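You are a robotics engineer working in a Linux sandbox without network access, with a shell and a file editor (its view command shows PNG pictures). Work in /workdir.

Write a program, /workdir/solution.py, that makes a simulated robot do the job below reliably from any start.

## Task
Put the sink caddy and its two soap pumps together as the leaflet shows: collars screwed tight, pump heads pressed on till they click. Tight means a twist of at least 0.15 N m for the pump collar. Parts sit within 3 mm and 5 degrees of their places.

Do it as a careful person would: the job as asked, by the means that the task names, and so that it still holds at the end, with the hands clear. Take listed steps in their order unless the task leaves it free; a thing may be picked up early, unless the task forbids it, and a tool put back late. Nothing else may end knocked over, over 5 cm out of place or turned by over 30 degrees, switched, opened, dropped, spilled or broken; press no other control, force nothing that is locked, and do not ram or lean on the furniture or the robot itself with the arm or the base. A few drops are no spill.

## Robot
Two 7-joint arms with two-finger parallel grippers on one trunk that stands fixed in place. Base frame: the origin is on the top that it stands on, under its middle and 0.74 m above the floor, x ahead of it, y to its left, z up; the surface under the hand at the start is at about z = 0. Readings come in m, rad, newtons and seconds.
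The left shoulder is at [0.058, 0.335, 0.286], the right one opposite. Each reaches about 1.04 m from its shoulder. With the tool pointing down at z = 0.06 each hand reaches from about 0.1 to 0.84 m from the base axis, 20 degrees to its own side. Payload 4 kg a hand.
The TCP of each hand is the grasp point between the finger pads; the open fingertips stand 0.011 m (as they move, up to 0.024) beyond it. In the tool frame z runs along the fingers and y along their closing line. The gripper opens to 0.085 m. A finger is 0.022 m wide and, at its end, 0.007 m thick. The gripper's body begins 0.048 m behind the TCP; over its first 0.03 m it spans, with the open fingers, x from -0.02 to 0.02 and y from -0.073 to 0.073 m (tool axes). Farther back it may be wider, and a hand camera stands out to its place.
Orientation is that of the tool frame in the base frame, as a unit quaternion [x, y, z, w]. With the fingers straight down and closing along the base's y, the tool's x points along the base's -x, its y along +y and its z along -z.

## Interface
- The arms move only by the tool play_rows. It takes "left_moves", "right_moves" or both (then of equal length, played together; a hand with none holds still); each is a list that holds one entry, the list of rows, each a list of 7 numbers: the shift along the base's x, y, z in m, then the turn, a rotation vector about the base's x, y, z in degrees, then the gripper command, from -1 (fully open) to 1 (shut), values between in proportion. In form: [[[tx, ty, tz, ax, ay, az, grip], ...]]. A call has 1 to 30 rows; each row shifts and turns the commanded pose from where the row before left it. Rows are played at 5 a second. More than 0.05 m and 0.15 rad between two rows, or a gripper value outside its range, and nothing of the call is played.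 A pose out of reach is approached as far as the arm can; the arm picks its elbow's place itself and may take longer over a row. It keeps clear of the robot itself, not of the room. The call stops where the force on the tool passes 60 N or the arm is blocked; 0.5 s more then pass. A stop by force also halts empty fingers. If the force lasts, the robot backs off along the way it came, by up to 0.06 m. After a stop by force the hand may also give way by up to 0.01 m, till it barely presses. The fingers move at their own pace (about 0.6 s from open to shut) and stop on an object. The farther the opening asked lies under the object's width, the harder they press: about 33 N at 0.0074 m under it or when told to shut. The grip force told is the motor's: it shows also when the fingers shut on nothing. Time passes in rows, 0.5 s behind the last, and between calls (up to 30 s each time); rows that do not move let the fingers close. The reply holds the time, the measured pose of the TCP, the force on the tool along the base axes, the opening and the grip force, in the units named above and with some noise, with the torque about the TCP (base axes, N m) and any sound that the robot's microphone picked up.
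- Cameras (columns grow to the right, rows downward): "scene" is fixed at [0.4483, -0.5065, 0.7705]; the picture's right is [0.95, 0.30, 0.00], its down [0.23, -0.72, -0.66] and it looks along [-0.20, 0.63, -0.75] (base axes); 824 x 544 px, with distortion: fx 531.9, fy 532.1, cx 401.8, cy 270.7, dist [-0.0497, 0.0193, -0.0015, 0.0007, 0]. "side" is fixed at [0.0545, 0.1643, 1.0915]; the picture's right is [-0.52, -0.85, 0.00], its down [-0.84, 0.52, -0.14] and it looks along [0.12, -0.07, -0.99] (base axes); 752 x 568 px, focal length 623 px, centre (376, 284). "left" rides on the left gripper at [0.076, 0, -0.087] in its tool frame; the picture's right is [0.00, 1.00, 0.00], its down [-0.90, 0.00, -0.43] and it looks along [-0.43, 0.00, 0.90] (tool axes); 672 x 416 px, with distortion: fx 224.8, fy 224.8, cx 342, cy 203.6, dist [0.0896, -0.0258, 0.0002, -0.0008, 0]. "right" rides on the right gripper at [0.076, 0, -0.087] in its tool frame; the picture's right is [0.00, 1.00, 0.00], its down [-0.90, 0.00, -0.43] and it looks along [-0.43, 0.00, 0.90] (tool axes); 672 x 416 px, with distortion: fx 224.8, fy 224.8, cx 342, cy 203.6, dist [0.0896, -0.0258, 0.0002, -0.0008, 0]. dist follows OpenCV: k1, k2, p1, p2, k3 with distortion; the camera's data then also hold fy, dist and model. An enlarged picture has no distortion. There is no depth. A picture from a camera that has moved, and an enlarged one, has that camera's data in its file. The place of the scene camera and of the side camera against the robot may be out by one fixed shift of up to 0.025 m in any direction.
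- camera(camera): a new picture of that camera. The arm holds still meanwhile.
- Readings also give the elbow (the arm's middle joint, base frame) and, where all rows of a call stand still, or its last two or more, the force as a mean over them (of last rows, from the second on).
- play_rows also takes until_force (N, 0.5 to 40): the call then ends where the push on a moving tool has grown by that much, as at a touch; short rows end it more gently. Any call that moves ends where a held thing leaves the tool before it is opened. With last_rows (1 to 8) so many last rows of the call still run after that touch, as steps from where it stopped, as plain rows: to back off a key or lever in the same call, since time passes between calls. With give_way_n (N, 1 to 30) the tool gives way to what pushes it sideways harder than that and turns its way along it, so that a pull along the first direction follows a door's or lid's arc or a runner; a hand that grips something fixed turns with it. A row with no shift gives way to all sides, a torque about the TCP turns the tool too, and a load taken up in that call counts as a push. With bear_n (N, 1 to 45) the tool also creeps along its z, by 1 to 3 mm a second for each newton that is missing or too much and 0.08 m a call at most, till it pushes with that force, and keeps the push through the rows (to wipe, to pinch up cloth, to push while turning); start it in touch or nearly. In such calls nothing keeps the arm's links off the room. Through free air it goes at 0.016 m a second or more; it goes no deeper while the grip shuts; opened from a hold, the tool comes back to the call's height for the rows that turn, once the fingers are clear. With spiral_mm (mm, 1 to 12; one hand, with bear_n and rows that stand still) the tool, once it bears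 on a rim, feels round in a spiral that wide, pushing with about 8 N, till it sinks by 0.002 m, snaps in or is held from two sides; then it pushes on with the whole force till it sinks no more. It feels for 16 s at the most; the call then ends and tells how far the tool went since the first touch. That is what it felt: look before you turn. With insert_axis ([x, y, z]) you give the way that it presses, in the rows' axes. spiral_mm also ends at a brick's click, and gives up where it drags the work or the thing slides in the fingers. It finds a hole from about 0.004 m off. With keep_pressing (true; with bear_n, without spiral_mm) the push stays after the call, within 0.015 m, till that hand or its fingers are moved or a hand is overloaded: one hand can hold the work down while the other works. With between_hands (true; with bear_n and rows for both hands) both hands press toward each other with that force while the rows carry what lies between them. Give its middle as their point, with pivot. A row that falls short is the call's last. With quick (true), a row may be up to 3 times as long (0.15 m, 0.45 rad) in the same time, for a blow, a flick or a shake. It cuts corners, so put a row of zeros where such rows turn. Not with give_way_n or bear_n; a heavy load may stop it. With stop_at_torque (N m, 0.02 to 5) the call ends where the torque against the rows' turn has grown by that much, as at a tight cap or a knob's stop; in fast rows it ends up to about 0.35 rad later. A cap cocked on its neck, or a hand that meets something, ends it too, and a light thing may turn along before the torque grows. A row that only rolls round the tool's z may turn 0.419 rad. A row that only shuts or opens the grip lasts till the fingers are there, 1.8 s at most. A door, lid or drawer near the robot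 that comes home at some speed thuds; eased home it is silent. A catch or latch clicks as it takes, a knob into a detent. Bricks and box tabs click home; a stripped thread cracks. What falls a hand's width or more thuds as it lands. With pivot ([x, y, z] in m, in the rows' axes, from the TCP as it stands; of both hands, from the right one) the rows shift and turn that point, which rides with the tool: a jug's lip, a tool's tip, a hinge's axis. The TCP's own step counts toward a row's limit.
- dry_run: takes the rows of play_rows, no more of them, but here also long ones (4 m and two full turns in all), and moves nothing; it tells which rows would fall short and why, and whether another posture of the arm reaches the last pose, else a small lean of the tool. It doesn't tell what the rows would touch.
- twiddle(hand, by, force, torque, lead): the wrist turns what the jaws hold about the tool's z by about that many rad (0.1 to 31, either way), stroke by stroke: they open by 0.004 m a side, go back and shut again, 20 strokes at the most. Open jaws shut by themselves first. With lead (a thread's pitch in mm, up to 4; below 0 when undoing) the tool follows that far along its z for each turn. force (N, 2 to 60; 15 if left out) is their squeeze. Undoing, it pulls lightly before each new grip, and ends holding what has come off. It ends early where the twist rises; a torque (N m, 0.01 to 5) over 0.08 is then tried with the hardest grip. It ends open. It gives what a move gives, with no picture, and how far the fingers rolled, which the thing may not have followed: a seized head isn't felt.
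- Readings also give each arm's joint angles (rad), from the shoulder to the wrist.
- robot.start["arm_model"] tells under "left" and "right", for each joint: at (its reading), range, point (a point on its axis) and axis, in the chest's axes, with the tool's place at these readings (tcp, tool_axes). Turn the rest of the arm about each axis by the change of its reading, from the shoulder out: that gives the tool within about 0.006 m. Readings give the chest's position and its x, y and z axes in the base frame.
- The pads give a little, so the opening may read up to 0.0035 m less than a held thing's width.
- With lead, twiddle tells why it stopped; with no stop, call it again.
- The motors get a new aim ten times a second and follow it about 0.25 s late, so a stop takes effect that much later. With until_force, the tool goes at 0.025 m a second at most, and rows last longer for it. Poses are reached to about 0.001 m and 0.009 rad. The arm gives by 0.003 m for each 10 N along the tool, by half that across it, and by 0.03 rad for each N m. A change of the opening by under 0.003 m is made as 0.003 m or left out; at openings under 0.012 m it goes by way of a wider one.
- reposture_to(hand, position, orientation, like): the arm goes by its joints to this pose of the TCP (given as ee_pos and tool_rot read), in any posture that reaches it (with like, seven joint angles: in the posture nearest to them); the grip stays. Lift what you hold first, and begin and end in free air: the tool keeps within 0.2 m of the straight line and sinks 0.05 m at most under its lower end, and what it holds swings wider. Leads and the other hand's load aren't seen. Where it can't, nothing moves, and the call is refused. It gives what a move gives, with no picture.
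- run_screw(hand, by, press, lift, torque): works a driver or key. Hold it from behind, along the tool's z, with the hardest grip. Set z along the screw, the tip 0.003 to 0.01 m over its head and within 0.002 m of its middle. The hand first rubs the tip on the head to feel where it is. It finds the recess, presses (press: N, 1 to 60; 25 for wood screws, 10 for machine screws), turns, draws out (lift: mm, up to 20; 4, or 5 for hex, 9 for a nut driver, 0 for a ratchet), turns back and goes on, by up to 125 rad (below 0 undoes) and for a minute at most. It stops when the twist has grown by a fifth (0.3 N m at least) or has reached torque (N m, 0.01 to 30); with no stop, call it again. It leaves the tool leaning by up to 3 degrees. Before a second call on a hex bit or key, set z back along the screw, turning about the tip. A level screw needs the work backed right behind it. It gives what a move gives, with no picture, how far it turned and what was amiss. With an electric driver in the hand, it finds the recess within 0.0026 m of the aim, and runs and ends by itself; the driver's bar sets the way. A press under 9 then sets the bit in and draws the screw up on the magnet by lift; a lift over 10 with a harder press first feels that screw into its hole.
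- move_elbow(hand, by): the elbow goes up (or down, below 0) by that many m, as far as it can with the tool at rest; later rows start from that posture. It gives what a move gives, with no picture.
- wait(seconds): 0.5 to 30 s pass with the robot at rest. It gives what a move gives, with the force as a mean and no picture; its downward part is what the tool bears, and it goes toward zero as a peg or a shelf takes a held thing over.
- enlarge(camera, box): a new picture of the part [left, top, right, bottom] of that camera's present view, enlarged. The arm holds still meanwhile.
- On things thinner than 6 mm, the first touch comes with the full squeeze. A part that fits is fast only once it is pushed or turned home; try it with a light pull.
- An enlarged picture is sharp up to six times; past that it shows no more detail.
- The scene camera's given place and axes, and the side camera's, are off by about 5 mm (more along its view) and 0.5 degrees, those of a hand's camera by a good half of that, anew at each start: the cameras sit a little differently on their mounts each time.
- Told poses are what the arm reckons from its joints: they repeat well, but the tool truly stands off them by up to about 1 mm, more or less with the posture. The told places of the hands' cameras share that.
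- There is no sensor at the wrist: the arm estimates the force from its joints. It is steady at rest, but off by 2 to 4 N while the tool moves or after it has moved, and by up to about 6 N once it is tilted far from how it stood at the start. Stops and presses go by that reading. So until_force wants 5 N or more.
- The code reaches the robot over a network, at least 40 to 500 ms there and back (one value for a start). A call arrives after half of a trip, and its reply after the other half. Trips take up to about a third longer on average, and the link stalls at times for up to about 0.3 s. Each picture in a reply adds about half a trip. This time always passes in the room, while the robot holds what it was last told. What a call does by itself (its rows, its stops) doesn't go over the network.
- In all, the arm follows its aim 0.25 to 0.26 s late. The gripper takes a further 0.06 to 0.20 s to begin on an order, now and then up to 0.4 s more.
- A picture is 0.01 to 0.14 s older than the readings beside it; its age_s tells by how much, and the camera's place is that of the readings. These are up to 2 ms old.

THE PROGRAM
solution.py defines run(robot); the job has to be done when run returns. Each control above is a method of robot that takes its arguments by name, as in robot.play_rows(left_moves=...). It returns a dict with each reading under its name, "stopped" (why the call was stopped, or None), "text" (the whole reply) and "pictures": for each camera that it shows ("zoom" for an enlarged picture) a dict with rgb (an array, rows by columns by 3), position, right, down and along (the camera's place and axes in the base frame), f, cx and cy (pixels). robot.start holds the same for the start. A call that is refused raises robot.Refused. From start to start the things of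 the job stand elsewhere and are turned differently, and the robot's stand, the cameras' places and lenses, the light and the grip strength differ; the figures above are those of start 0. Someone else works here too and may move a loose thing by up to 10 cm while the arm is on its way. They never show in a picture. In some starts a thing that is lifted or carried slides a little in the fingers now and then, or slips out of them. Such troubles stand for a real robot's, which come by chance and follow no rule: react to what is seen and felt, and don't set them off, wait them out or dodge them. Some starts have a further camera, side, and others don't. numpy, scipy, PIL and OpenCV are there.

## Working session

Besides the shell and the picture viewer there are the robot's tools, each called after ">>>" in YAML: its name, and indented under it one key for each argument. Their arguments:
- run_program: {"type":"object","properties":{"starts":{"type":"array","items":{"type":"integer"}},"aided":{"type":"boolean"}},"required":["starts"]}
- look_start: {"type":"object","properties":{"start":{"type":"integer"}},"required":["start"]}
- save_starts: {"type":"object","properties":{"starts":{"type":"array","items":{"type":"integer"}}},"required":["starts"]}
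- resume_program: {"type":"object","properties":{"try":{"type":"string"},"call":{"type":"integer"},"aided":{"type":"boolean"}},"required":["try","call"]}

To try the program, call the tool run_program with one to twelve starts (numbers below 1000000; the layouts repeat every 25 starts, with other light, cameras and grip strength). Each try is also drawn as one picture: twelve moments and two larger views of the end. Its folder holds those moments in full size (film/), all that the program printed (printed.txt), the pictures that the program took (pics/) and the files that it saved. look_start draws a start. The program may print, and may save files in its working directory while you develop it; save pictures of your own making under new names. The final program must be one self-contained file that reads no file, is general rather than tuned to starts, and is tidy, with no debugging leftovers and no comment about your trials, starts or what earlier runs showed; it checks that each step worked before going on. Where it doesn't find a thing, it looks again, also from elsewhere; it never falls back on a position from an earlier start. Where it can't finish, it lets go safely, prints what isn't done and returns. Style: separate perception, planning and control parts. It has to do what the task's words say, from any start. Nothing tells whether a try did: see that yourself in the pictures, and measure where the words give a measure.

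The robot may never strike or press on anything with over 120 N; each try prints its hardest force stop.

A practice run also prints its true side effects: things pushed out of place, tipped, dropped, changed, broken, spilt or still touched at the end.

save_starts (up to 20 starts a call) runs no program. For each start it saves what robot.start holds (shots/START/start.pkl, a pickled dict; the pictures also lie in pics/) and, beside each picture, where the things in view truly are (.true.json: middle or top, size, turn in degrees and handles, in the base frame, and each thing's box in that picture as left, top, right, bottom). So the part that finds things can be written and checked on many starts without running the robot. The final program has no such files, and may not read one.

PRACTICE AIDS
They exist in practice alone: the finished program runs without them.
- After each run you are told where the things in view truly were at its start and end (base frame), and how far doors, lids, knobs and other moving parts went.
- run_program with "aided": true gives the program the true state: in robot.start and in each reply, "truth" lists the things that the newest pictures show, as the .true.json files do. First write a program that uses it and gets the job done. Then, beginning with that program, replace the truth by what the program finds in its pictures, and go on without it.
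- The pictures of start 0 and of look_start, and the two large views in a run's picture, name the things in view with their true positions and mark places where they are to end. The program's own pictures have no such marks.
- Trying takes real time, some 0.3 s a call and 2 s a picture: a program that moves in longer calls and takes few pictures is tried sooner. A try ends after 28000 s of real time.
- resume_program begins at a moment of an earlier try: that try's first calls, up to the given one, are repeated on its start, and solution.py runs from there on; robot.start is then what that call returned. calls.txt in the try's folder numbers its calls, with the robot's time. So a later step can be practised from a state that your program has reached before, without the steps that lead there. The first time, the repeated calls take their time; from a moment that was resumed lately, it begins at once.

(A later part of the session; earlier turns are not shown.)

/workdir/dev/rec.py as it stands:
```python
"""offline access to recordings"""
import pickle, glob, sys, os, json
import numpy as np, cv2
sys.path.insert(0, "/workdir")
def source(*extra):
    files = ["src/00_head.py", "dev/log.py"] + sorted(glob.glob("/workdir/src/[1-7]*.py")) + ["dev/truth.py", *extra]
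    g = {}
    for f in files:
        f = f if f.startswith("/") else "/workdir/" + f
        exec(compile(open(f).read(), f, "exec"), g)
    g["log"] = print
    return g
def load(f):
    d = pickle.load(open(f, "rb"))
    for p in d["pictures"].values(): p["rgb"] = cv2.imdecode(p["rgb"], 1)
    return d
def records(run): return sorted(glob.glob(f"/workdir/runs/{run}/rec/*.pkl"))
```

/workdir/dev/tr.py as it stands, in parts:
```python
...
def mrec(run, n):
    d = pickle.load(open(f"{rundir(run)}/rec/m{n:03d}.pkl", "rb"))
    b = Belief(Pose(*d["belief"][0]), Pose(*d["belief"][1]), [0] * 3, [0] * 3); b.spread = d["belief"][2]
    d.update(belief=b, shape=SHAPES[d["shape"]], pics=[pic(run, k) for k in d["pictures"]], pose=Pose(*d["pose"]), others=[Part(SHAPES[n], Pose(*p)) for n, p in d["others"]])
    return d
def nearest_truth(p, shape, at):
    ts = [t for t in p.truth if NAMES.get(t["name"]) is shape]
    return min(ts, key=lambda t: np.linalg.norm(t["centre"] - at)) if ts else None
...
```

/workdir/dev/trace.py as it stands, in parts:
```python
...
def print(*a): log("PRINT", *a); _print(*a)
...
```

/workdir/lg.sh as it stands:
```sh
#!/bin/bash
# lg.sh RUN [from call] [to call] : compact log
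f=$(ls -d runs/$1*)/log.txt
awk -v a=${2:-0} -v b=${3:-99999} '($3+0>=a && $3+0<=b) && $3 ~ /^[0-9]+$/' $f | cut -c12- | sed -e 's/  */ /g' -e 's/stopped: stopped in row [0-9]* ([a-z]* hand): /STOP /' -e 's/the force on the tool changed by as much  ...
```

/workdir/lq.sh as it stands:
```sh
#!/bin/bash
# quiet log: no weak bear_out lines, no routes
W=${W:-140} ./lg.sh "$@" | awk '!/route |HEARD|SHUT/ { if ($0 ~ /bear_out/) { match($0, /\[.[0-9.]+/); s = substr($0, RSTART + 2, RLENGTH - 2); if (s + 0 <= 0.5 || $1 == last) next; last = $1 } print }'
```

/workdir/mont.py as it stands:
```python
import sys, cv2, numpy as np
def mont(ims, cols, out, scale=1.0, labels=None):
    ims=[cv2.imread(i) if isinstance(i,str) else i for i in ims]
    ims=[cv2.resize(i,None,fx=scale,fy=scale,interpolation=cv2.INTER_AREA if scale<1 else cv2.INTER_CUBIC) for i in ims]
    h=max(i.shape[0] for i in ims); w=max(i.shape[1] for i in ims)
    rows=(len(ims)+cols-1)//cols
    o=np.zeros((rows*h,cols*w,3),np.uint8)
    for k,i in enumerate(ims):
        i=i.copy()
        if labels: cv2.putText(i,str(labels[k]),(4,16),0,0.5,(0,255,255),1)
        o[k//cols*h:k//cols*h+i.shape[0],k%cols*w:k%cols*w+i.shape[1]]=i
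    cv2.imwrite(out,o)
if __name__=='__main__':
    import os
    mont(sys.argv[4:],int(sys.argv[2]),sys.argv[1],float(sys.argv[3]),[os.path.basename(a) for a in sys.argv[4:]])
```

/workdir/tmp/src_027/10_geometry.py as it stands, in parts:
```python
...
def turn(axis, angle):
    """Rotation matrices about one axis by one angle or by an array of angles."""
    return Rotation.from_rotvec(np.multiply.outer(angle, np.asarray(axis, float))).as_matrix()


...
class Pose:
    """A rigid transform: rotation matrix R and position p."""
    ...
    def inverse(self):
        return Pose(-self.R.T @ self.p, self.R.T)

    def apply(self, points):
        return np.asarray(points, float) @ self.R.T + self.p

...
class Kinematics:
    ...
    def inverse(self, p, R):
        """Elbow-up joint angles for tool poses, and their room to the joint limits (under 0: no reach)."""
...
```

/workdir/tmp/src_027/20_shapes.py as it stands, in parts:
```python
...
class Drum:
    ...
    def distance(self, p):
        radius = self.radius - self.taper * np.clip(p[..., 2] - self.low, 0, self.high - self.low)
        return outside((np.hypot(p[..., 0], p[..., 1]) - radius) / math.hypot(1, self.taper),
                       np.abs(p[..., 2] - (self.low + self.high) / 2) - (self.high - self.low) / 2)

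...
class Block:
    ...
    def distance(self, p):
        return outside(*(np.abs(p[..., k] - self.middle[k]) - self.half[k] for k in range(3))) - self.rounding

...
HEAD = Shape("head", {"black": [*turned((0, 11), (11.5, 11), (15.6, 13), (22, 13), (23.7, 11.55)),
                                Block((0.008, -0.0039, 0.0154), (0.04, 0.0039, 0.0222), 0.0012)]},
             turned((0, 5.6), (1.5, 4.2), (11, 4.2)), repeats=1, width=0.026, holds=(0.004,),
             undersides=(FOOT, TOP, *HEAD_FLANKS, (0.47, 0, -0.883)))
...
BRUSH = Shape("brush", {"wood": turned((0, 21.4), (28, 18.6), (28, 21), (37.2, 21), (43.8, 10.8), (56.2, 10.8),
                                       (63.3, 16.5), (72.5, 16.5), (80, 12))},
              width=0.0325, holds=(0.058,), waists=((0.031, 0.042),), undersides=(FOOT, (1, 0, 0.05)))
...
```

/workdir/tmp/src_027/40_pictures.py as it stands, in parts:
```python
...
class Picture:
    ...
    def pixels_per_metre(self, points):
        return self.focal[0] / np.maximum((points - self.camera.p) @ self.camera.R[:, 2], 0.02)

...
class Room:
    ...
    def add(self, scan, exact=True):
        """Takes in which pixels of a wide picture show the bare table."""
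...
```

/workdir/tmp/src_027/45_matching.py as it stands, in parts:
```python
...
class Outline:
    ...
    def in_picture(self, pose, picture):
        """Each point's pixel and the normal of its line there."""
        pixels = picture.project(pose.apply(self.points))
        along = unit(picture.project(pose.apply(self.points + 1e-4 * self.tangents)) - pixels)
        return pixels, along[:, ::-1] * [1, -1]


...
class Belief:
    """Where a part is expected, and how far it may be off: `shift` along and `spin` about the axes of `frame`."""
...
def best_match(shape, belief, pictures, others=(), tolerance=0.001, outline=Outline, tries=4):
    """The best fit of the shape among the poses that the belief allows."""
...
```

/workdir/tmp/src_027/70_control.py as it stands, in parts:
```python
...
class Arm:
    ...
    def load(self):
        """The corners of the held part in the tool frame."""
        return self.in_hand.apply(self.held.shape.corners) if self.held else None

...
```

View /workdir/tmp/m1.png

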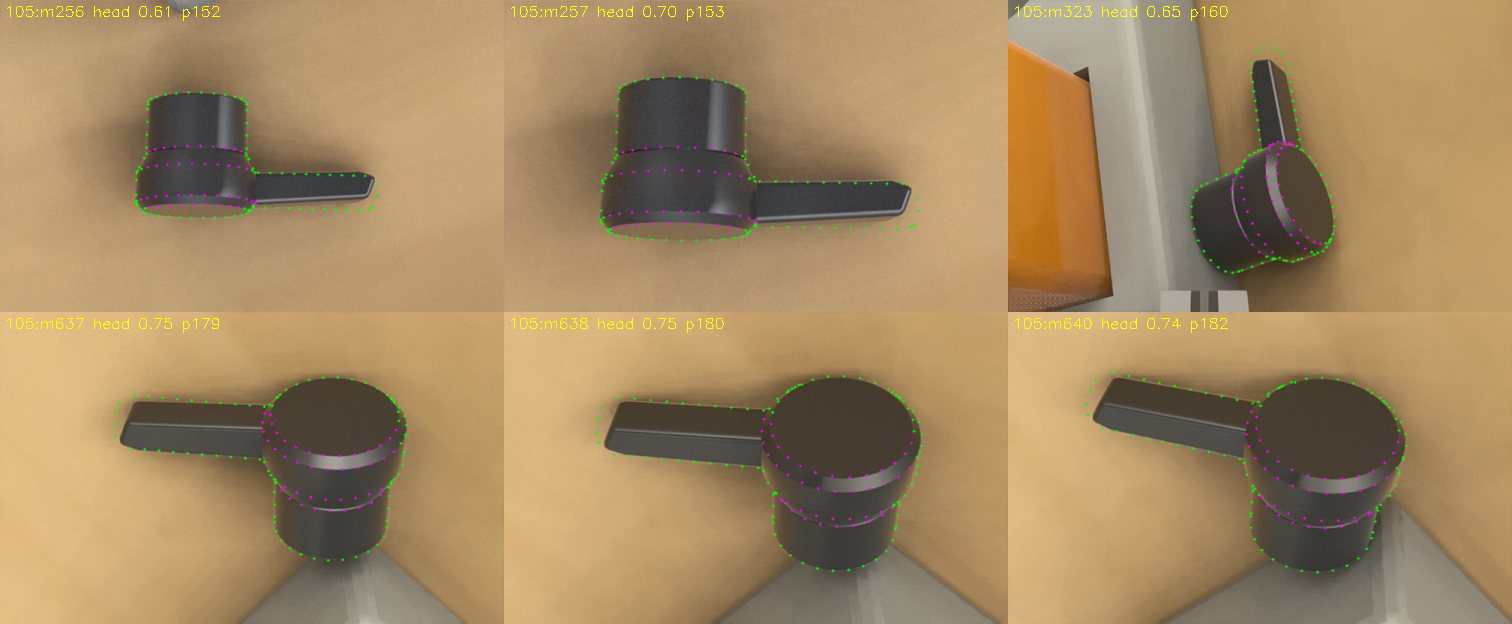

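```bash
cd /workdir && sed -n 1,390p src/60_planning.py
```

```text
# ======================================================================================
# Planning: grasps, clearance and paths
# ======================================================================================

TRAVEL_HEIGHT = 0.135
TRAVEL_GAP = 0.02
FINGER_PLAY = 0.014
RELEASE_PLAY = 0.007
PUSHING_OPENING = 0.002
SCREWING_OPENING = 0.05
PITCHES = np.radians([0, 15, -15, 30, -30, 45, -45, 60, -60, 75, -75, 90, -90, 105, -105, 120, -120, 135, -135,
                      150, -150, 180])


class Trouble(Exception):
    """Something did not go as planned."""


def pad_centre(width):
    """The point of the tool frame about which the pads hold a part of this width."""
    return UP * (fingertip(width) - 0.008)


def grasp(shape, hold, pitch, side):
    """The tool's pose, in a part's frame, whose fingers reach down to the height `hold`."""
    axes, height = tool_axes(side, pitch), hold + 0.008 * abs(math.cos(pitch)) + 0.011 * abs(math.sin(pitch))
    return Pose(UP * height - axes @ pad_centre(shape.width), axes)


def pinch(point, beyond, width, axes):
    """The tool's pose, and the width, for fingers that close on a point of a part and reach `beyond` it."""
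    return Pose(point + axes[:, 2] * (beyond - fingertip(width)), axes), width


def over_table(tool, width, height):
    """The tool's pose, raised if need be till the fingertips are so high over the table."""
    tips = hand_balls(width)[:FINGERTIP_BALLS]
    return tool.raised(max(0.0, height - (tool.apply(tips[:, :3])[:, 2] - tips[:, 3]).min()))


def overlap(shape, in_hand, width):
    """The length of a held part's axis that is between the pads."""
    x, _, z = in_hand.apply(np.outer(np.arange(0, shape.height, 0.001), UP)).T
    return 0.001 * np.sum((np.abs(x) < 0.011) & (np.abs(z - fingertip(width) + 0.015) < 0.015))


def endwise_grasps(shape):
    """Pinches of a lying part by its top and its foot, for where there is no room on both sides of it."""
    for along, sign in itertools.product(map(heading, circle(24)), (1, -1)):
        yield pinch(shape.middle, 0.006, shape.height, np.c_[np.cross(sign * UP, along), sign * UP, along])


def fallen_head_grasps():
    """A fallen head cannot be stood up in its usual grasp: it is rolled from its top onto a flank by its skirt,
    and from there onto its foot while it is pinched between its spout's tip and its back."""
    def by_skirt(side, pitch):
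        return pinch(UP * (0.001 + 0.007 * math.cos(pitch) ** 2), 0.004, 0.022, tool_axes(side, pitch))

    for down in map(bearing_of, HEAD_FLANKS):
        between_ends = 0.0135 * heading(down - math.copysign(math.pi / 2, down)) + 0.0027 * heading(down) + 0.019 * UP
        for side, sign in ((down, -1), (down + math.pi, 1)):
            for pitch in np.radians(np.arange(90, 150, 15)):
                yield by_skirt(side, sign * pitch)
            for pitch in np.radians(np.arange(15, 120, 15)):
                yield pinch(between_ends, 0.008, 0.053, tool_axes(side, sign * pitch))
    for side, pitch in itertools.product(circle(12), np.radians([180, 155, -155])):
        yield by_skirt(side, pitch)


@functools.cache
def grasps_of(shape):
    """Rows of (tool pose, width, cost, family); grasps of one family cannot be told apart once the part is held."""
    sides = np.radians([0, 15, -15, 30, -30, 180, 165, -165, 150, -150]) if shape is HEAD else shape.turns()
    rows = [(grasp(shape, hold, pitch, side), shape.width, 0.3 * rank + (shape is HEAD) * 2 * abs(math.sin(side)),
             (hold, pitch, side * (shape is HEAD)))
            for rank, hold in enumerate(shape.holds) for pitch in PITCHES for side in sides
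            if shape is not HEAD or abs(pitch) < 1.6]
    rows += [(*pinch(UP * height, min(width / 2, 0.012), width, tool_axes(side, pitch)), 2.0, (height, pitch))
             for height, width in shape.waists for pitch in np.radians([90, -90, 70, -70, 110, -110]) for side in sides]
    others = [*(endwise_grasps(shape) if shape in (PLUNGER, COLLAR, HEAD, CUP) else ()),
              *(fallen_head_grasps() if shape is HEAD else ())]
    return rows + [(tool, width, 2.0, family) for family, (tool, width) in enumerate(others)]


class Berth:
    """Where a part is to be left: its pose there, and how far it slides straight down into it if it is a seat."""

    def __init__(self, shape, pose, depth=None):
        self.shape, self.pose, self.depth, self.is_seat = shape, pose, depth or 0.01, depth is not None


class Dock:
    """Where one hand takes or leaves a part: its pose there, and how it sits in the hand and across what width.

    The way out leads straight up by `depth` and then along `out`, until the part has come up by `rise`.
    """

    def __init__(self, arm, shape, pose, in_hand, width, depth, cost=0.0, family=None):
        self.arm, self.shape, self.pose, self.in_hand, self.width = arm, shape, pose, in_hand, width
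        self.depth, self.cost, self.family, self.out = depth, cost, family, UP
        self.tool = pose @ in_hand.inverse()
        self.rise = max(TRAVEL_HEIGHT - pose.p[2] - (shape.corners @ pose.R[2]).min(), depth + 0.05)

    def above(self, height):
        return self.tool.shifted(UP * min(height, self.depth) + self.out * max(height - self.depth, 0))

    @property
    def hover(self):
        return self.above(self.rise)

    def follow(self, part):
        """Keeps the open hand's aim on a part that is found a little off."""
        change, centre = part.pose @ self.pose.inverse(), pad_centre(self.width)
        axes = (change.R if part.leaning else turn(UP, change.yaw)) @ self.tool.R
        self.pose, self.tool = part.pose, Pose(change.apply(self.tool.apply(centre)) - axes @ centre, axes)

    def reseat(self, pose, in_hand):
        """Aims the held part anew at a pose, or at the turn of it that looks the same and is nearest."""
        twist = (pose.inverse() @ self.tool @ in_hand).yaw
        left_over = wrap(twist, 2 * math.pi / self.shape.repeats) if self.shape.repeats else 0.0
        self.pose, self.in_hand = pose.spun(twist - left_over), in_hand
        self.tool = self.pose @ in_hand.inverse()


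def cheapest_first(docks):
    return sorted(docks, key=lambda dock: dock.cost)


class Planner:
    """Finds grasps, places and paths that keep clear of everything known."""

    def __init__(self, world, arms):
        self.world, self.arms = world, arms
        self.random = np.random.default_rng(0)
        self.refused = []
        self.visited = {arm.side: [] for arm in arms}
        self.working = None
        self.aside = {}

    def imagining(self, parts):
        """A planner for the same room with other parts in it."""
        planner = Planner(World(self.world.shoulders, self.world.room, parts), self.arms)
        planner.aside = self.aside
        return planner

    # ---- clearance ----

    @staticmethod
    def body(arm, q, opening, load=None, tool=None):
        """Centres, radii and least gaps of the balls that cover hand, load and links at these joint angles."""
        p, R, joints, _ = arm.kinematics.forward(q)
        if tool:
            p, R = tool.p[None], tool.R[None]
        balls = hand_balls(opening)
        if load is not None:
            balls = np.r_[balls, np.c_[load, np.zeros(len(load)), np.full(len(load), 0.001)]]
        links = [joints[:, 1] + s * (joints[:, 3] - joints[:, 1]) for s in (0.45, 0.6, 0.75, 0.9)]
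        links += [joints[:, 3] + s * (joints[:, 5] - joints[:, 3]) for s in np.linspace(0, 1, 7)]
        centres = np.concatenate([p[:, None] + balls[:, :3] @ R.transpose(0, 2, 1), np.stack(links, 1)], 1)
        return (centres, np.r_[balls[:, 3], np.full(len(links), LINK_RADIUS + 0.008)],
                np.r_[balls[:, 4], np.full(len(links), 0.012)])

    def other(self, arm):
        return self.arms[1 - self.arms.index(arm)]

    def gaps(self, arm, q, opening, load=None, ignore=(), other_arm=False):
        """Each ball's room to spare toward the obstacles, and its height over the table.

        The other arm counts where it is now if `other_arm` is set, and else where it stands aside."""
        centres, radii, least = self.body(arm, q, opening, load)
        distance, other = self.world.distance(centres, ignore), self.other(arm)
        joints = other.joints if other_arm else self.aside.get(other.side)
        if joints is not None:
            balls, sizes, _ = self.body(other, joints[None], other.opening)
            big = sizes > 0.011
            apart = spatial.distance.cdist(centres.reshape(-1, 3), balls[0, big]) - sizes[big] - 0.02
            distance = np.minimum(distance, apart.min(1).reshape(distance.shape))
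        return distance - radii - least, centres[..., 2] - radii - least

    def strain(self, arm, poses, opening, load=None, ignore=(), other_arm=False):
        """How awkward each pose is for this arm; infinite where it cannot be taken."""
        p, R = np.array([pose.p for pose in poses]), np.array([pose.R for pose in poses])
        cost = np.full(len(poses), np.inf)
        q, room = arm.kinematics.inverse(p, R)
        reached = np.flatnonzero(room > 0.04)
        for rows in np.array_split(reached, 1 + len(reached) // 400) if len(reached) else ():
            gap, height = self.gaps(arm, q[rows], opening, load, ignore, other_arm)
            near = np.exp(-np.maximum(gap, 0) / 0.006)
            tips, rest = near[:, :FINGERTIP_BALLS], near[:, FINGERTIP_BALLS:]
            crowding = 0.03 * near.sum(1) + 0.4 * tips.max(1) + 2 * rest.max(1)
            posture = 2 * np.exp(-room[rows] / 0.15) + 0.6 * np.exp(-(q[rows, 1] / 0.15) ** 2)
            cost[rows] = np.where((gap.min(1) > 0) & (height.min(1) > -0.002), crowding + posture, np.inf)
        for side, pose in self.refused:
            if side == arm.side:
                cost += (np.linalg.norm(p - pose.p, axis=1) < 0.05) * (1 + 3 * (np.sum(R * pose.R, (1, 2)) > 2.8))
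        return cost

    def refuse(self, arm, pose):
        """Makes a pose that did not work out, and those like it, a poorer choice."""
        self.refused.append((arm.side, pose))

    # ---- taking and leaving parts ----

    def rate(self, docks, play, ignore):
        """Those of one arm's docks of one width that it can reach and draw out of, cheapest first."""
        if not docks:
            return []
        arm, opening = docks[0].arm, min(docks[0].width + play, WIDEST_OPENING)

        def passing(docks, share, weight):
            poses = [dock.above(dock.rise * share) for dock in docks]
            for dock, cost in zip(docks, self.strain(arm, poses, opening, ignore=ignore) if docks else ()):
                dock.cost += weight * cost
            return [dock for dock in docks if np.isfinite(dock.cost)]

        docks = passing(docks, 0, 1)
        for dock in list(docks):
            tilt = math.acos(min(1, -dock.tool.R[2, 2]))
            dock.cost += tilt * (1.2 if dock.tool.R[2, 0] > 0 else 1.6)
            if 0.2 < tilt < 1.25:
                docks.append(copy.copy(dock))
                docks[-1].out, docks[-1].cost = dock.tool.R[:, 2] / dock.tool.R[2, 2], dock.cost + 1
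        for share in (1, 0.7, 0.45, 0.25, 0.1):
            docks = passing(docks, share, 0.2)
        return cheapest_first(dock for dock in docks if dock.out is UP or self.carries_clear(dock, ignore))

    def carries_clear(self, dock, ignore):
        corners = dock.in_hand.apply(dock.shape.corners)
        swept = [dock.above(height).apply(corners) for height in np.linspace(dock.depth + 0.01, dock.rise, 8)]
        return self.world.distance(np.array(swept), ignore).min() > 0.003

    def picks(self, part):
        """The docks at which either arm can take a part, cheapest first."""
        return cheapest_first(dock for arm in self.arms for dock in self.picks_by(arm, part))

    def picks_by(self, arm, part):
        shape, depth = part.shape, 0.01
        while part.carrier and part.carrier.distance(part.corners + UP * depth).min() < 0.004:
            depth += 0.005
        docks = {}
        for tool, width, cost, family in grasps_of(shape):
            tool = part.pose @ tool
            if abs(tool.R[2, 1]) < (0.7 if part.leaning else 0.14) and tool.R[2, 2] < 0.05:
                in_hand = over_table(tool, width, 0.0015).inverse() @ part.pose
                cost += 0.3 * (arm is not self.working) + 0.05 * np.abs(tool.R - arm.pose.R).sum()
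                if overlap(shape, in_hand, width) > 0.0045:
                    docks.setdefault(width, []).append(Dock(arm, shape, part.pose, in_hand, width, depth, cost, family))
        return [dock for alike in docks.values() for dock in self.rate(alike, FINGER_PLAY, (part,))]

    def puts(self, arm, in_hand, width, berth, ignore=()):
        """The docks at which this arm can leave a part that it holds like this, cheapest first."""
        docks = [Dock(arm, berth.shape, berth.pose.spun(angle), in_hand, width, berth.depth)
                 for angle in berth.shape.turns() if width == berth.shape.width or not berth.is_seat]
        docks = [dock for dock in docks if abs(dock.tool.R[2, 1]) < 0.2 and dock.tool.R[2, 2] < 0.05]
        for dock in docks:
            dock.cost = 0.05 * np.abs(dock.tool.R - arm.pose.R).sum()
        return self.rate(docks, RELEASE_PLAY, ignore)

    def best_pick(self, part, berth, picks=None):
        """The cheapest pick after which the same hand can leave the part in the berth, and the cost of both."""
        best, least, tried = None, np.inf, set()
        for pick in picks or self.picks(part):
            if pick.cost < least and (pick.arm, pick.family) not in tried:
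                tried.add((pick.arm, pick.family))
                puts = self.puts(pick.arm, pick.in_hand, pick.width, berth, (part,))
                if puts and pick.cost + puts[0].cost < least:
                    best, least = pick, pick.cost + puts[0].cost
        return best, least

    def free_spots(self, near, radius, ignore=()):
        """Points of the bare table with this much room around them; open ones near a point come first."""
        room = self.world.room
        spots = room.ground[::3, ::3][(grown(room.hull, -8) & grown(room.bare, 4))[::3, ::3]]
        gap = np.minimum(self.world.distance(spots + UP * 0.015, ignore), self.world.distance(spots + UP * 0.1, ignore))
        cost = np.where(gap > radius, np.linalg.norm((spots - near)[:, :2], axis=1) - 4 * gap, np.inf)
        while cost.min() < np.inf:
            spot = spots[cost.argmin()]
            cost[np.linalg.norm(spots - spot, axis=1) < 0.07] = np.inf
            yield spot

    def resting_places(self, part, near):
        """Berths on the bare table: upright ones for a part that can stand, and lying ones for one that can lie."""
        shape = part.shape
        rests = [rest for rest in shape.rests if rest.R[2, 2] > -0.9 or part.pose.R[2, 2] < -0.9]
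        for spot in itertools.islice(self.free_spots(near, min(shape.extent + 0.02, 0.07), (part,)), 14):
            for rest in rests:
                for yaw in circle(1 if abs(rest.R[2, 2]) > 0.99 and shape.repeats in (0, 4) else 6):
                    pose = upright(spot, yaw) @ rest
                    if self.world.distance(pose.apply(shape.corners), (part,)).min() > 0.012:
                        yield Berth(shape, pose)

    def prospect(self, part, berth, picks):
        """The cost of bringing a part to its berth. Where that takes more stops, it is guessed from how nearly
        a hand can take the part by its top."""
        guess = 32 + min((pick.cost + 20 * pick.in_hand.R[2, 2] for pick in picks), default=40)
        return min(self.best_pick(part, berth, picks)[1], guess)

    def detour(self, part, berth, picks):
        """One of the picks, and a place on the table from where the part can be taken anew and brought to its berth."""
        options, wanted = [], max(self.prospect(part, berth, picks) - 3, 10)
        for stop in self.resting_places(part, (part.pose.p + berth.pose.p) / 2) if picks else ():
            pick, cost = self.best_pick(part, stop, picks)
            if pick:
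                self.world.lose(part)
                there = Part(part.shape, stop.pose)
                options.append((cost + self.prospect(there, berth, self.picks(there)), pick, stop))
                self.world.move(part, part.pose)
                if sum(option[0] < wanted for option in options) >= 3 or len(options) > 100:
                    break
        return min(options, key=lambda option: option[0])[1:] if options else (None, None)

    def clearing(self, part, anyway=False):
        """A loose neighbour that keeps the hands from a part, with a pick for it and a berth farther off; or None.

        With `anyway` it may be any neighbour, even though the hands would still have too little room."""
        def is_spared_by(*neighbours):
            return bool(self.imagining(other for other in self.world.parts if other not in neighbours).picks(part))

        gaps = {other: part.distance(other.corners).min() for other in self.world.placed
                if other is not part and not other.carrier and other.shape not in (CADDY, STAND)}
        near = [other for other in gaps if gaps[other] < 0.1]
        for neighbour in sorted(near, key=lambda n: gaps[n] - is_spared_by(n)) if anyway or is_spared_by(*near) else ():
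            picks = self.picks(neighbour)
            for stop in self.resting_places(neighbour, neighbour.pose.p) if picks else ():
                if part.distance(stop.pose.p) > 0.14 and stop.pose.R[2, 2] > neighbour.pose.R[2, 2] - 0.5:
                    pick, _ = self.best_pick(neighbour, stop, picks)
                    if pick:
                        return neighbour, pick, stop
        return None

    def pushing_docks(self, arm, part, way):
        """The docks at which an arm's shut fingers stand right behind a part and can push it along this way."""
        frame, behind = upright(part.middle, bearing_of(way)), []
        for aside in (0.0, 0.007, -0.007, 0.018, -0.018):
            line = np.arange(-0.1, 0, 0.002)[:, None] * [1, 0, 0] + [0, aside, 0]
            rear = line[part.distance(frame.apply(line)) < 0.004][:1] - UP * part.middle[2]
            behind += [point - [gap, 0, 0] for point in rear for gap in (0.008, 0.014)]
        leans = [np.eye(3), *(turn(heading(a), lean) for a in circle(8) for lean in (0.15, 0.3, 0.55, 0.8))]
        docks = []
        for lean, side in itertools.product(leans, circle(12)):
            tool = over_table(pinch(0 * UP, 0, 0, lean @ tool_axes(side))[0], PUSHING_OPENING, 0.0025)
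            docks += [Dock(arm, part.shape, part.pose, (frame @ tool.shifted(point)).inverse() @ part.pose,
                           PUSHING_OPENING, 0.01, 100 * abs(point[1])) for point in behind]
        docks = self.rate(docks, 0.0, ())
        path = [*np.outer(np.linspace(0, 1, 2 + int(np.linalg.norm(way) / 0.02))[1:], way)]
        for shift, height in [*zip(path, itertools.repeat(0)), (way, 0.04), (way, 0.12)]:
            poses = [dock.above(height).shifted(shift) for dock in docks]
            costs = self.strain(arm, poses, PUSHING_OPENING, ignore=(part,)) if docks else ()
            docks = [dock for dock, cost in zip(docks, costs) if np.isfinite(cost)]
        return docks

    def shove(self, part):
        """A dock and a way for pushing a part that no hand can take to where one can; or None."""
        inland, options = grown(self.world.room.hull, -8), []
        gap = min(self.world.distance(part.corners, (part,)).min(), 0.003) - 0.005
        self.world.lose(part)
        for bearing in bearing_of(part.pose.R[:, 2]) + circle(16):
            for length in (0.04, 0.07, 0.11, 0.16, 0.22):
                way = length * heading(bearing)
                swept = part.corners + np.linspace(0, 1, 20)[:, None, None] * way
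                if not self.world.room.at(inland, part.middle + way) or self.world.distance(swept).min() < gap:
                    break
                picks = self.picks(Part(part.shape, part.pose.shifted(way)))
                if picks:
                    options.append((picks[0].cost + 20 * length, way))
                    break
        self.world.move(part, part.pose)
        for _, way in sorted(options, key=lambda option: option[0]):
            docks = cheapest_first(dock for arm in self.arms for dock in self.pushing_docks(arm, part, way))
            if docks:
                return docks[0], way
        return None

    def stroke(self, arm, collar):
        """The dock at which this arm begins its longest free clockwise turn of a collar, and that turn's angle."""
        bearing = bearing_of(collar.pose.p - arm.kinematics.shoulder)
        step = math.radians(10)
        tools = [upright(collar.pose.p) @ grasp(COLLAR, 0.004, 0.0, bearing - k * step) for k in range(-15, 16)]
        cost = sum(self.strain(arm, [tool.raised(height) for tool in tools], SCREWING_OPENING, ignore=(collar,))
                   for height in (0, 0.04, 0.08))
        runs = [(count * step - 0.5 * cost[first:first + count + 1].mean(), first, count)
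                for first in range(len(tools)) for count in range(3, 18) if first + count < len(tools)]
        merit, first, count = max(runs)
        in_hand = tools[first].inverse() @ collar.pose
        return Dock(arm, COLLAR, collar.pose, in_hand, COLLAR.width, 0.025, 3 - merit), count * step

    # ---- paths ----
```

```bash
cd /workdir && for r in runs/025_* runs/026_* runs/027_*; do n=$(basename $r); W=170 ./lq.sh $n 2>/dev/null | grep -E "DROP head|head slipped|grip head 0.0[0-13-9]|grip head 0.02[0-3]|on the head|head is not|head has|FAILED head|TRUTH pump head" | cut -c1-110 | sed "s/^/$n /"; done
```

```text
025_start52  626 1031 DROP head [ 0.2892 -0.4152 0.2203]
025_start52  629 1034 TRUTH pump head [ 0.253 -0.213 0.009] 83
025_start52  630 1036 PRINT Setback: the head slipped out of the right hand.
025_start53  251 345 grip head 0.0528
025_start53  254 350 PRINT Setback: the head slipped out of the left hand.
025_start53  274 400 grip head 0.0221
025_start53  833 1282 grip head 0.0221
025_start53  836 1289 DROP head [-0.0522 -0.1648 0.2158]
025_start53  839 1291 TRUTH pump head [-0.062 -0.317 0.009] 83
025_start53  840 1293 PRINT Setback: the head slipped out of the right hand.
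025_start53  863 1349 grip head 0.0237
025_start53  886 1394 grip head 0.0533
025_start53  908 1442 PRINT Setback: the head is not where it was.
025_start55  641 1052 DROP head [-0.2323 -0.0846 0.3099]
025_start55  644 1054 TRUTH pump head [-0.143 0.043 0.012] 180
025_start55  645 1056 PRINT Setback: the head slipped out of the right hand.
025_start55  657 1085 PRINT Setback: the head is not where it was.
025_start55  767 1227 PRINT Setback: the head is not where it was.
025_start55  767 1227 FAILED head for the amber bottle
025_start55  787 1272 grip head 0.0220
025_start55  818 1340 grip head 0.0215
025_start55  851 1415 grip head 0.0528
025_start56  617 1043 grip head 0.0524
025_start56  621 1054 DROP head [ 0.2927 -0.6632 0.2026]
025_start56  624 1056 TRUTH pump head [ 0.259 -0.559 0.161] 1
025_start56  625 1058 PRINT Setback: the head slipped out of the right hand.
025_start56  629 1063 FAILED head for the green bottle
025_start58  562 1003 DROP head [ 0.4973 -0.4713 0.1348]
025_start58  565 1006 TRUTH pump head [ 0.503 -0.47 0.012] 0
025_start58  566 1008 PRINT Setback: the head slipped out of the right hand.
025_start58  636 1123 DROP head [ 0.1554 -0.0912 0.168 ]
025_start58  639 1126 TRUTH pump head [0.141 0.061 0.161] 1
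025_start58  640 1128 PRINT Setback: the head slipped out of the right hand.
025_start58  648 1135 FAILED head for the green bottle
025_start59  680 1166 DROP head [ 0.084 -0.0246 0.2202]
025_start59  683 1168 TRUTH pump head [-0.044 -0.403 0.009] 83
025_start59  684 1170 PRINT Setback: the head slipped out of the right hand.
025_start59  756 1309 grip head 0.0236
025_start59  780 1358 grip head 0.0528
025_start60  709 1189 DROP head [ 0.2257 -0.449 0.169 ]
025_start60  712 1192 TRUTH pump head [ 0.18 -0.465 0.024] 39
025_start60  713 1194 PRINT Setback: the head slipped out of the right hand.
025_start60  872 1458 FAILED head for the green bottle
025_start61  607 836 DROP head [ 0.3288 -0.2155 0.183 ]
025_start61  610 838 TRUTH pump head [ 0.418 -0.153 0.012] 180
025_start61  611 840 PRINT Setback: the head slipped out of the left hand.
026_start78  693 1441 PRINT Setback: the head is not where it was.
026_start78  746 1566 DROP head [ 0.1869 -0.0051 0.1946]
026_start78  749 1569 TRUTH pump head [ 0.214 -0.047 0.009] 27
026_start78  750 1572 PRINT Setback: the head slipped out of the left hand.
026_start78  766 1623 PRINT Setback: the head is not where it was.
026_start78  893 1830 PRINT Setback: the head slipped out of the right hand.
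026_start78  894 1833 FAILED head for the amber bottle
026_start80  895 1538 DROP head [0.2646 0.1247 0.206 ]
026_start80  898 1540 TRUTH pump head [-0.259 0.007 0.012] 0
026_start80  899 1542 PRINT Setback: the head slipped out of the right hand.
026_start80  977 1685 grip head 0.0528
026_start80  980 1689 PRINT Setback: the head slipped out of the right hand.
026_start80 1029 1773 PRINT Setback: the head is not where it was.
026_start81  736 1054 DROP head [ 0.2447 -0.8039 0.1358]
026_start81  739 1057 TRUTH pump head [ 0.224 -0.896 0.012] 180
026_start81  740 1058 PRINT Setback: the head slipped out of the right hand.
026_start81  820 1195 grip head 0.0216
026_start81  823 1205 PRINT Setback: the head slipped out of the right hand.
026_start81  839 1240 grip head 0.0000
026_start81  839 1240 PRINT Setback: the fingers did not close on the head.
026_start81  847 1261 PRINT Setback: the head is not where it was.
026_start81  864 1293 grip head 0.0213
026_start81  887 1345 grip head 0.0529
026_start83  728 1234 DROP head [ 0.1548 -0.0893 0.2223]
026_start83  731 1236 TRUTH pump head [0.14 0.061 0.161] 1
026_start83  732 1238 PRINT Setback: the head slipped out of the right hand.
026_start83 1000 1727 FAILED head for the green bottle
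026_start84  799 1409 DROP head [ 0.4315 -0.2953 0.06 ]
026_start84  802 1411 TRUTH pump head [ 0.43 -0.288 0.012] 0
026_start84  803 1414 PRINT Setback: the head slipped out of the right hand.
026_start85  697 1272 PRINT Setback: the head is not where it was.
026_start85  715 1309 DROP head [ 0.1844 -0.9258 0.1104]
026_start85  718 1312 TRUTH pump head [ 0.184 -0.927 0.012] 0
026_start85  719 1314 PRINT Setback: the head slipped out of the right hand.
027_start105  634 1165 DROP head [0.2696 0.1036 0.1685]
027_start105  637 1168 TRUTH pump head [-0.259 0.007 0.012] 0
027_start105  638 1170 PRINT Setback: the head slipped out of the right hand.
027_start105  701 1286 grip head 0.0000
027_start105  701 1286 PRINT Setback: the fingers did not close on the head.
027_start105  714 1326 PRINT Setback: the head is not where it was.
027_start105  828 1633 PRINT Setback: the fingers did not close on the head.
027_start105  842 1660 grip head 0.0325
027_start105  842 1660 PRINT Setback: the fingers did not close on the head.
027_start105  849 1675 PRINT Setback: the head is not where it was.
027_start105  849 1675 FAILED head for the green bottle
027_start106  649 947 grip head 0.0524
027_start106 1175 1677 DROP head [ 0.4054 -0.5342 0.1677]
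027_start106 1178 1679 TRUTH pump head [ 0.406 -0.445 0.012] 180
027_start106 1179 1681 PRINT Setback: the head slipped out of the right hand.
```

```bash
cd /workdir && W=150 ./lq.sh 027_start103 596 800 | cut -c1-140 | grep -v scan | head -70; echo; W=150 ./lq.sh 027_start106 1225 1262 | cut -c1-140
```

```text
 597 991 grip cup 0.0518
 599 993 DROP cup [0.1644 0.2581 0.0869]
 602 996 TRUTH brush cup [0.154 0.29 0.024] 0
 603 998 PRINT Setback: the cup slipped out of the right hand.
 610 1004 m187 bear_out cup sup ['0.67'] change 1.7 -2.7 0.0 -0.0 0.0 -0.0 err -0.9 -1.2 0.0 yaw 0.0 tilt 180.0/0
 610 1004 carved 13 (array([ 0.7071, -0.7071, 0. ]), np.float64(0.5374011537017762))
 610 1004 STEP cup rss 349 MB
 611 1017 dock get cup right [0.153 0.2888 0. ] tilt -30 cost 1.1
 614 1020 m202 measure cup sup ['0.74'] change -0.1 0.6 0.1 0.0 -0.0 -0.0 err -1.2 -0.6 0.1 yaw 0.0 tilt 0.0/0
 617 1022 m203 measure cup sup ['0.76', '0.76'] change 0.2 0.1 0.2 0.1 -0.1 -0.0 err -1.0 -0.7 0.3 yaw 0.0 tilt 0.1/0
 622 1030 grip cup 0.0518
 624 1033 dock put cup right [0.23 0.31 0. ] tilt -30 cost 0.9
 627 1036 m204 measure_held cup sup ['0.76'] change -0.0 0.0 -0.0 -0.0 -0.0 0.0 err -0.8 -0.4 0.2 yaw 0.0 tilt 0.6/1
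 627 1036 m205 measure_held cup sup ['0.75'] change -1.2 0.0 2.1 0.0 0.5 -0.1 err -2.4 0.6 -1.1 yaw 0.0 tilt 0.4/1
 629 1041 STOP touch {'until_force': 6.0} [0.2355 0.3073 0.0589] F [2.9, -1.8, 4.4]
 633 1047 dock get cup right [0.23 0.31 0. ] tilt 0 cost 0.2
 636 1050 m206 measure cup sup ['0.87'] change 0.3 0.5 -0.3 -0.0 0.0 0.0 err -0.7 -0.5 -0.3 yaw 0.0 tilt 0.0/0
 639 1053 m207 measure cup sup ['0.88', '0.83'] change -0.1 -0.0 0.1 0.0 0.0 0.0 err -0.8 -0.5 -0.3 yaw 0.0 tilt 0.1/0
 644 1061 grip cup 0.0518
 646 1063 dock put cup right [0.1776 0.0945 0.0212] tilt 0 cost 1.7
 652 1071 m208 measure caddy sup ['0.79'] change -0.3 -1.2 0.2 -0.1 0.0 -0.1 err -1.2 -0.6 -0.6 yaw -0.2 tilt 0.1/0
 655 1074 m209 measure caddy sup ['0.78', '0.73'] change -0.0 -0.0 0.2 -0.1 0.1 -0.0 err -1.2 -0.6 -0.4 yaw -0.2 tilt 0.2/0
 656 1074 m210 measure_held cup sup ['0.81'] change -0.3 0.1 -0.1 -0.1 0.2 0.0 err -1.0 -0.4 -0.2 yaw 0.0 tilt 0.2/0
 656 1074 m211 measure_held cup sup ['0.81'] change -0.3 0.1 -0.1 -0.1 0.2 0.0 err -1.0 -0.4 -0.2 yaw 0.0 tilt 0.2/0
 660 1081 lower (0.02, 0.0) {'step': 0.003} left 0.4
 665 1086 m212 measure cup sup ['0.88'] change 0.2 -1.0 0.2 -0.0 0.0 0.0 err -1.0 -0.7 -0.3 yaw 0.0 tilt 0.0/0
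 666 1087 confirm cup [ 0.217 -1.0164 0.1947] yaw 0.0
 666 1087 STEP brush rss 349 MB
 667 1089 dock get brush right [ 0.5147 0.2562 -0.0004] tilt 15 cost 0.6
 671 1094 m213 measure brush sup ['0.65'] change 0.4 1.3 -0.6 0.1 -0.1 -0.0 err -1.5 -0.4 -1.0 yaw 0.0 tilt 0.1/0
 674 1097 m214 measure brush sup ['0.65', '0.69'] change -0.1 -0.1 -0.3 0.0 0.1 -0.0 err -1.6 -0.5 -1.3 yaw 0.0 tilt 0.2/0
 679 1105 grip brush 0.0326
 681 1108 dock put brush right [0.177 0.0943 0.0093] tilt 15 cost 1.7
 687 1119 m215 measure cup sup ['0.85'] change 0.9 -0.1 0.2 -0.0 0.0 0.0 err -0.1 -0.8 -0.1 yaw 0.0 tilt 0.0/0
 690 1122 m216 measure cup sup ['0.86', '0.64'] change 0.0 0.2 0.2 0.2 -0.0 0.0 err -0.1 -0.6 0.1 yaw 0.0 tilt 0.2/0
 691 1122 m217 measure_held brush sup ['0.54'] change 0.1 0.1 0.1 -0.0 -0.1 -0.1 err -0.2 -0.3 -1.2 yaw 0.0 tilt 0.2/0
 691 1122 m218 measure_held brush sup ['0.55'] change 0.5 0.0 -0.2 -0.1 -0.6 -0.1 err -0.3 -0.3 -0.8 yaw 0.0 tilt 0.4/0
 691 1122 m219 measure_held brush sup ['0.23'] change 1.4 0.0 -1.1 -0.0 3.3 0.0 err 27.1 5.3 32.5 yaw 0.0 tilt 96.4/0
 691 1122 m220 measure_held brush sup ['0.42'] change 1.4 0.0 -1.1 0.0 1.8 -0.0 err 27.2 5.4 28.2 yaw 0.0 tilt 88.0/0
 691 1122 m221 measure_held brush sup ['0.29'] change 1.4 0.0 -0.9 -0.0 1.7 0.0 err 26.6 5.2 23.1 yaw 0.0 tilt 78.1/0
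 691 1122 m222 measure_held brush sup ['0.44'] change 1.3 0.0 -0.2 0.0 2.6 0.1 err 24.9 4.8 17.1 yaw 0.0 tilt 67.2/0
 691 1122 m223 measure_held brush sup ['0.51'] change 0.6 0.0 1.0 -0.0 -0.9 -0.0 err 23.8 4.6 12.8 yaw 0.0 tilt 60.7/0
 691 1122 m224 measure_held brush sup ['0.43'] change 0.5 0.0 1.4 0.0 -4.7 0.1 err 22.2 4.2 9.7 yaw 0.0 tilt 54.5/0
 691 1122 m225 measure_held brush sup ['0.55'] change -3.8 0.0 7.8 0.0 12.9 0.0 err 14.4 2.7 -6.4 yaw 0.0 tilt 26.9/0
 691 1122 m226 measure_held brush sup ['0.66'] change -0.2 0.1 1.3 -0.0 7.0 -0.1 err 10.8 2.0 -0.2 yaw 0.0 tilt 22.8/0
 691 1122 m227 measure_held brush sup ['0.66'] change -0.2 0.0 1.3 -0.0 -2.9 -0.0 err 10.8 2.0 -0.2 yaw 0.0 tilt 22.7/0
 691 1122 m228 measure_held brush sup ['0.73'] change 6.7 0.0 -5.6 -0.0 2.4 -0.1 err -1.3 -0.5 6.3 yaw 0.0 tilt 7.4/0
 691 1122 m229 measure_held brush sup ['0.55'] change -3.7 -0.0 2.9 0.0 7.3 0.0 err -0.9 -0.5 -4.6 yaw 0.0 tilt 7.5/0
 691 1122 m230 measure_held brush sup ['0.53'] change -4.2 -0.0 3.2 0.0 -2.4 0.0 err -0.7 -0.5 -5.1 yaw 0.0 tilt 7.9/0
 691 1122 m231 measure_held brush sup ['0.56'] change -6.0 0.0 4.5 0.1 -9.4 -0.0 err -0.8 -0.5 -6.5 yaw 0.0 tilt 10.8/0
 691 1122 m232 measure_held brush sup ['0.33'] change -0.6 0.0 0.3 0.0 0.4 -0.0 err -13.9 -3.2 2.4 yaw 0.0 tilt 30.6/0
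 691 1122 m233 measure_held brush sup ['0.26'] change -0.7 -0.0 -0.1 0.0 -0.8 -0.1 err -17.2 -4.0 5.4 yaw 0.0 tilt 39.4/0
 691 1122 m234 measure_held brush sup ['0.27'] change -0.5 -0.1 -0.2 -0.0 -3.3 0.0 err -20.1 -4.5 8.1 yaw 0.0 tilt 46.9/0
 691 1122 m235 measure_held brush sup ['0.22'] change -1.5 -0.0 1.9 0.0 -0.0 -0.0 err -23.5 -5.2 11.2 yaw 0.0 tilt 60.2/0
 691 1122 m236 measure_held brush sup ['0.22'] change 1.2 -0.0 -1.5 0.0 5.1 -0.1 err -28.1 -6.2 22.3 yaw 0.0 tilt 75.4/0
 691 1122 m237 measure_held brush sup ['0.34'] change 1.7 0.1 -2.2 -0.0 2.6 0.1 err -29.1 -6.2 26.7 yaw 0.0 tilt 82.9/0
 691 1122 m238 measure_held brush sup ['0.26'] change 0.6 -0.0 -0.4 0.0 4.6 -0.1 err -28.6 -6.3 30.7 yaw 0.0 tilt 94.8/0
 691 1122 m239 measure_held brush sup ['0.22'] change 1.0 0.0 -1.7 -0.0 0.4 0.1 err -28.3 -6.1 35.0 yaw 0.0 tilt 100.7/0
 695 1129 STOP touch {'until_force': 6.0} [0.1878 0.097 0.1358] F [2.7, -0.6, 3.6]
 695 1129 lower (0.052, -0.01) {'step': 0.003} left 50.7
 700 1133 m240 measure cup sup ['0.83'] change -0.1 -0.1 -0.5 0.0 0.0 -0.0 err -0.2 -0.5 -0.4 yaw 0.0 tilt 0.2/0
 703 1136 m241 measure cup sup ['0.82', '0.62'] change -0.1 -0.1 -0.4 0.0 0.2 0.0 err -0.2 -0.4 -0.9 yaw 0.0 tilt 0.4/0
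 704 1136 m242 measure_held brush sup ['0.73'] change 0.1 0.0 -0.1 0.0 0.1 0.0 err -0.7 -0.2 10.3 yaw 0.0 tilt 0.1/7
 704 1136 m243 measure_held brush sup ['0.70'] change 0.6 0.0 -0.6 -0.0 -0.1 -0.0 err -0.8 -0.2 10.9 yaw 0.0 tilt 0.2/7
 708 1142 STOP touch {'until_force': 6.0} [0.1872 0.097 0.1364] F [3.6, -2.7, 3.8]
 708 1142 lower (0.052, -0.01) {'step': 0.003} left 52.4
 713 1147 m244 measure cup sup ['0.80'] change 0.0 -0.2 0.3 0.0 0.0 -0.0 err -0.5 -0.4 -0.5 yaw 0.0 tilt 0.4/0
 716 1149 m245 measure cup sup ['0.80', '0.20'] change -0.0 0.1 0.1 0.1 0.1 0.0 err -0.4 -0.4 -0.5 yaw 0.0 tilt 0.5/0
 716 1149 m246 measure cup sup ['0.16'] change -1.7 -0.9 0.1 0.0 -0.0 0.0 err -1.2 1.3 -0.4 yaw 0.0 tilt 0.4/0
 716 1149 PRINT Setback: the cup is not where it was.

1227 1755 STOP touch {'until_force': 6.0} [ 0.4112 -0.5424 0.1878] F [-1.2, 1.3, 0.8]
1227 1755 lower (0.02, 0.0) {'step': 0.002} left 8.1
1228 1758 STOP touch {'until_force': 12} [ 0.4115 -0.5428 0.1852] F [-1.5, 0.2, 4.4]
1229 1762 STOP touch {'until_force': 18} [ 0.4125 -0.5434 0.1799] F [-1.7, 1.5, 3.9]
1234 1767 m620 measure head sup ['0.62'] change 0.3 3.1 1.3 0.1 -0.5 -0.5 err 0.5 0.7 3.5 yaw -1.5 tilt 0.5/5
1235 1769 confirm head for the amber bottle [0.2749 3.0637 1.3313] yaw -0.5
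1235 1769 STEP cup rss 426 MB
1236 1771 dock get cup right [ 0.3144 -0.359 0.0003] tilt -0 cost 2.1
1239 1774 m621 measure cup sup ['0.80'] change -1.2 -0.2 -0.3 0.0 -0.1 -0.0 err -0.1 0.1 -0.0 yaw 0.0 tilt 0.0/0
1242 1777 m622 measure cup sup ['0.80', '0.01'] change 0.0 0.0 -0.1 0.0 0.0 -0.0 err 75.8 1.1 -0.1 yaw 0.0 tilt 0.1/0
1242 1777 m623 measure cup sup ['0.01'] change -0.1 -0.1 0.0 0.0 -0.0 -0.0 err 76.0 1.0 -0.0 yaw 0.0 tilt 0.0/0
1242 1777 PRINT Setback: the cup is not where it was.
1245 1780 scan p693 right [ 0.3155 -0.3582 0.1899]
1247 1780 m625 bear_out cup sup ['0.82'] change -0.7 -1.5 -0.6 0.0 0.1 0.0 err 0.0 0.2 -0.6 yaw 0.0 tilt 179.9/0
1247 1780 carved 88 (array([1., 0., 0.]), np.float64(0.6800000000000002))
1247 1780 STEP cup rss 426 MB
1248 1801 dock get cup left [ 0.2391 -0.3588 -0.0004] tilt 15 cost 1.1
1254 1818 m640 measure cup sup ['0.90'] change 0.1 -0.1 0.1 -0.0 -0.1 0.0 err 0.2 0.0 -0.3 yaw 0.0 tilt 0.1/0
1257 1821 m641 measure cup sup ['0.90', '0.89'] change -0.0 -0.0 0.1 -0.0 0.1 0.0 err 0.2 0.0 -0.1 yaw 0.0 tilt 0.1/0
1262 1829 grip cup 0.0512
```

```bash
cd /workdir/dev && cat > t_swing.py <<'EOF'
"""swing search on all recorded holds: python3 t_swing.py k -> tmp/swing_k.pkl"""
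from tr import *
import re
k = int(sys.argv[1]); out = []
runs = sorted(glob.glob("/workdir/runs/02[4-7]_*"))[k::2]
for r in runs:
    run = r.split("/")[-1]; seen = set()
    for f in sorted(glob.glob(r + "/rec/m*.pkl")):
        raw = pickle.load(open(f, "rb"))
        if raw["by"] != "measure_held" or raw["pictures"][0] in seen: continue
        seen.add(raw["pictures"][0]); n = int(f.split("/m")[-1][:-4]); d = mrec(run, n); d2 = mrec(run, n + 1)
        shape, picture, pose, grip = d["shape"], d["pics"][0], d["belief"].pose, d["belief"].frame
        t = nearest_truth(picture, shape, pose.apply(shape.middle))
        base = max(d["support"], d2["support"])
        if base > 0.66 and shape is not BRUSH and hash(f) % 6: continue
        rows = []
        def row(m, a):
            lines = m.lines if m.views else None
            if lines is None: return (a, 0, 0, 0, 0, 0, 0)
            px = lines.in_picture(m.pose, picture)[0][lines.crisp]; density = picture.pixels_per_metre(m.pose.apply(shape.middle)); spacing = max(shape.extent / 16, 4 / density)
            length = (1 / np.exp(-(spatial.distance.cdist(px, px) / (spacing * density)) ** 2).sum(1)).sum() if len(px) else 0
            rel = (grip.inverse() @ m.pose @ pose.inverse() @ grip)
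            return (a, m.support, length, math.degrees(Rotation.from_matrix(rel.R).as_rotvec()[1]), *(1000 * rel.p[[0, 2]]), math.degrees(m.pose.lean))
        for dd in (d, d2): rows.append(row(best_match(shape, dd["belief"], [picture], tries=1 if dd is d else 4), None))
        swing = 3.0 if shape is HEAD else 0.5
        for angle in np.radians(np.arange(-100, 101, 10)):
            swung = grip @ Pose(R=turn([0, 1, 0], angle)) @ grip.inverse() @ pose
            rows.append(row(best_match(shape, Belief(swung, grip, [0.003, 0.0002, 0.004], [0.2, 4, swing]), [picture], tolerance=0.0015, tries=1), round(math.degrees(angle))))
        out.append(dict(run=run, n=n, shape=shape.name, rows=rows, lean=math.degrees(pose.lean), true=t and t.get("tilt"), err=t and 1000 * (pose.apply(shape.middle) - t["centre"])))
    pickle.dump(out, open(f"/workdir/tmp/swing_{k}.pkl", "wb")); print(run, len(out), flush=True)
EOF
export OMP_NUM_THREADS=1; (timeout 560 python3 t_swing.py 0 > /workdir/tmp/sw0.txt 2>&1 &) ; timeout 560 python3 t_swing.py 1 > /workdir/tmp/sw1.txt 2>&1; tail -n 2 /workdir/tmp/sw0.txt /workdir/tmp/sw1.txt
```

```text
==> /workdir/tmp/sw0.txt <==
024_start33 92
024_start35 97

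==> /workdir/tmp/sw1.txt <==
027_start105 112
027_start107 117
```

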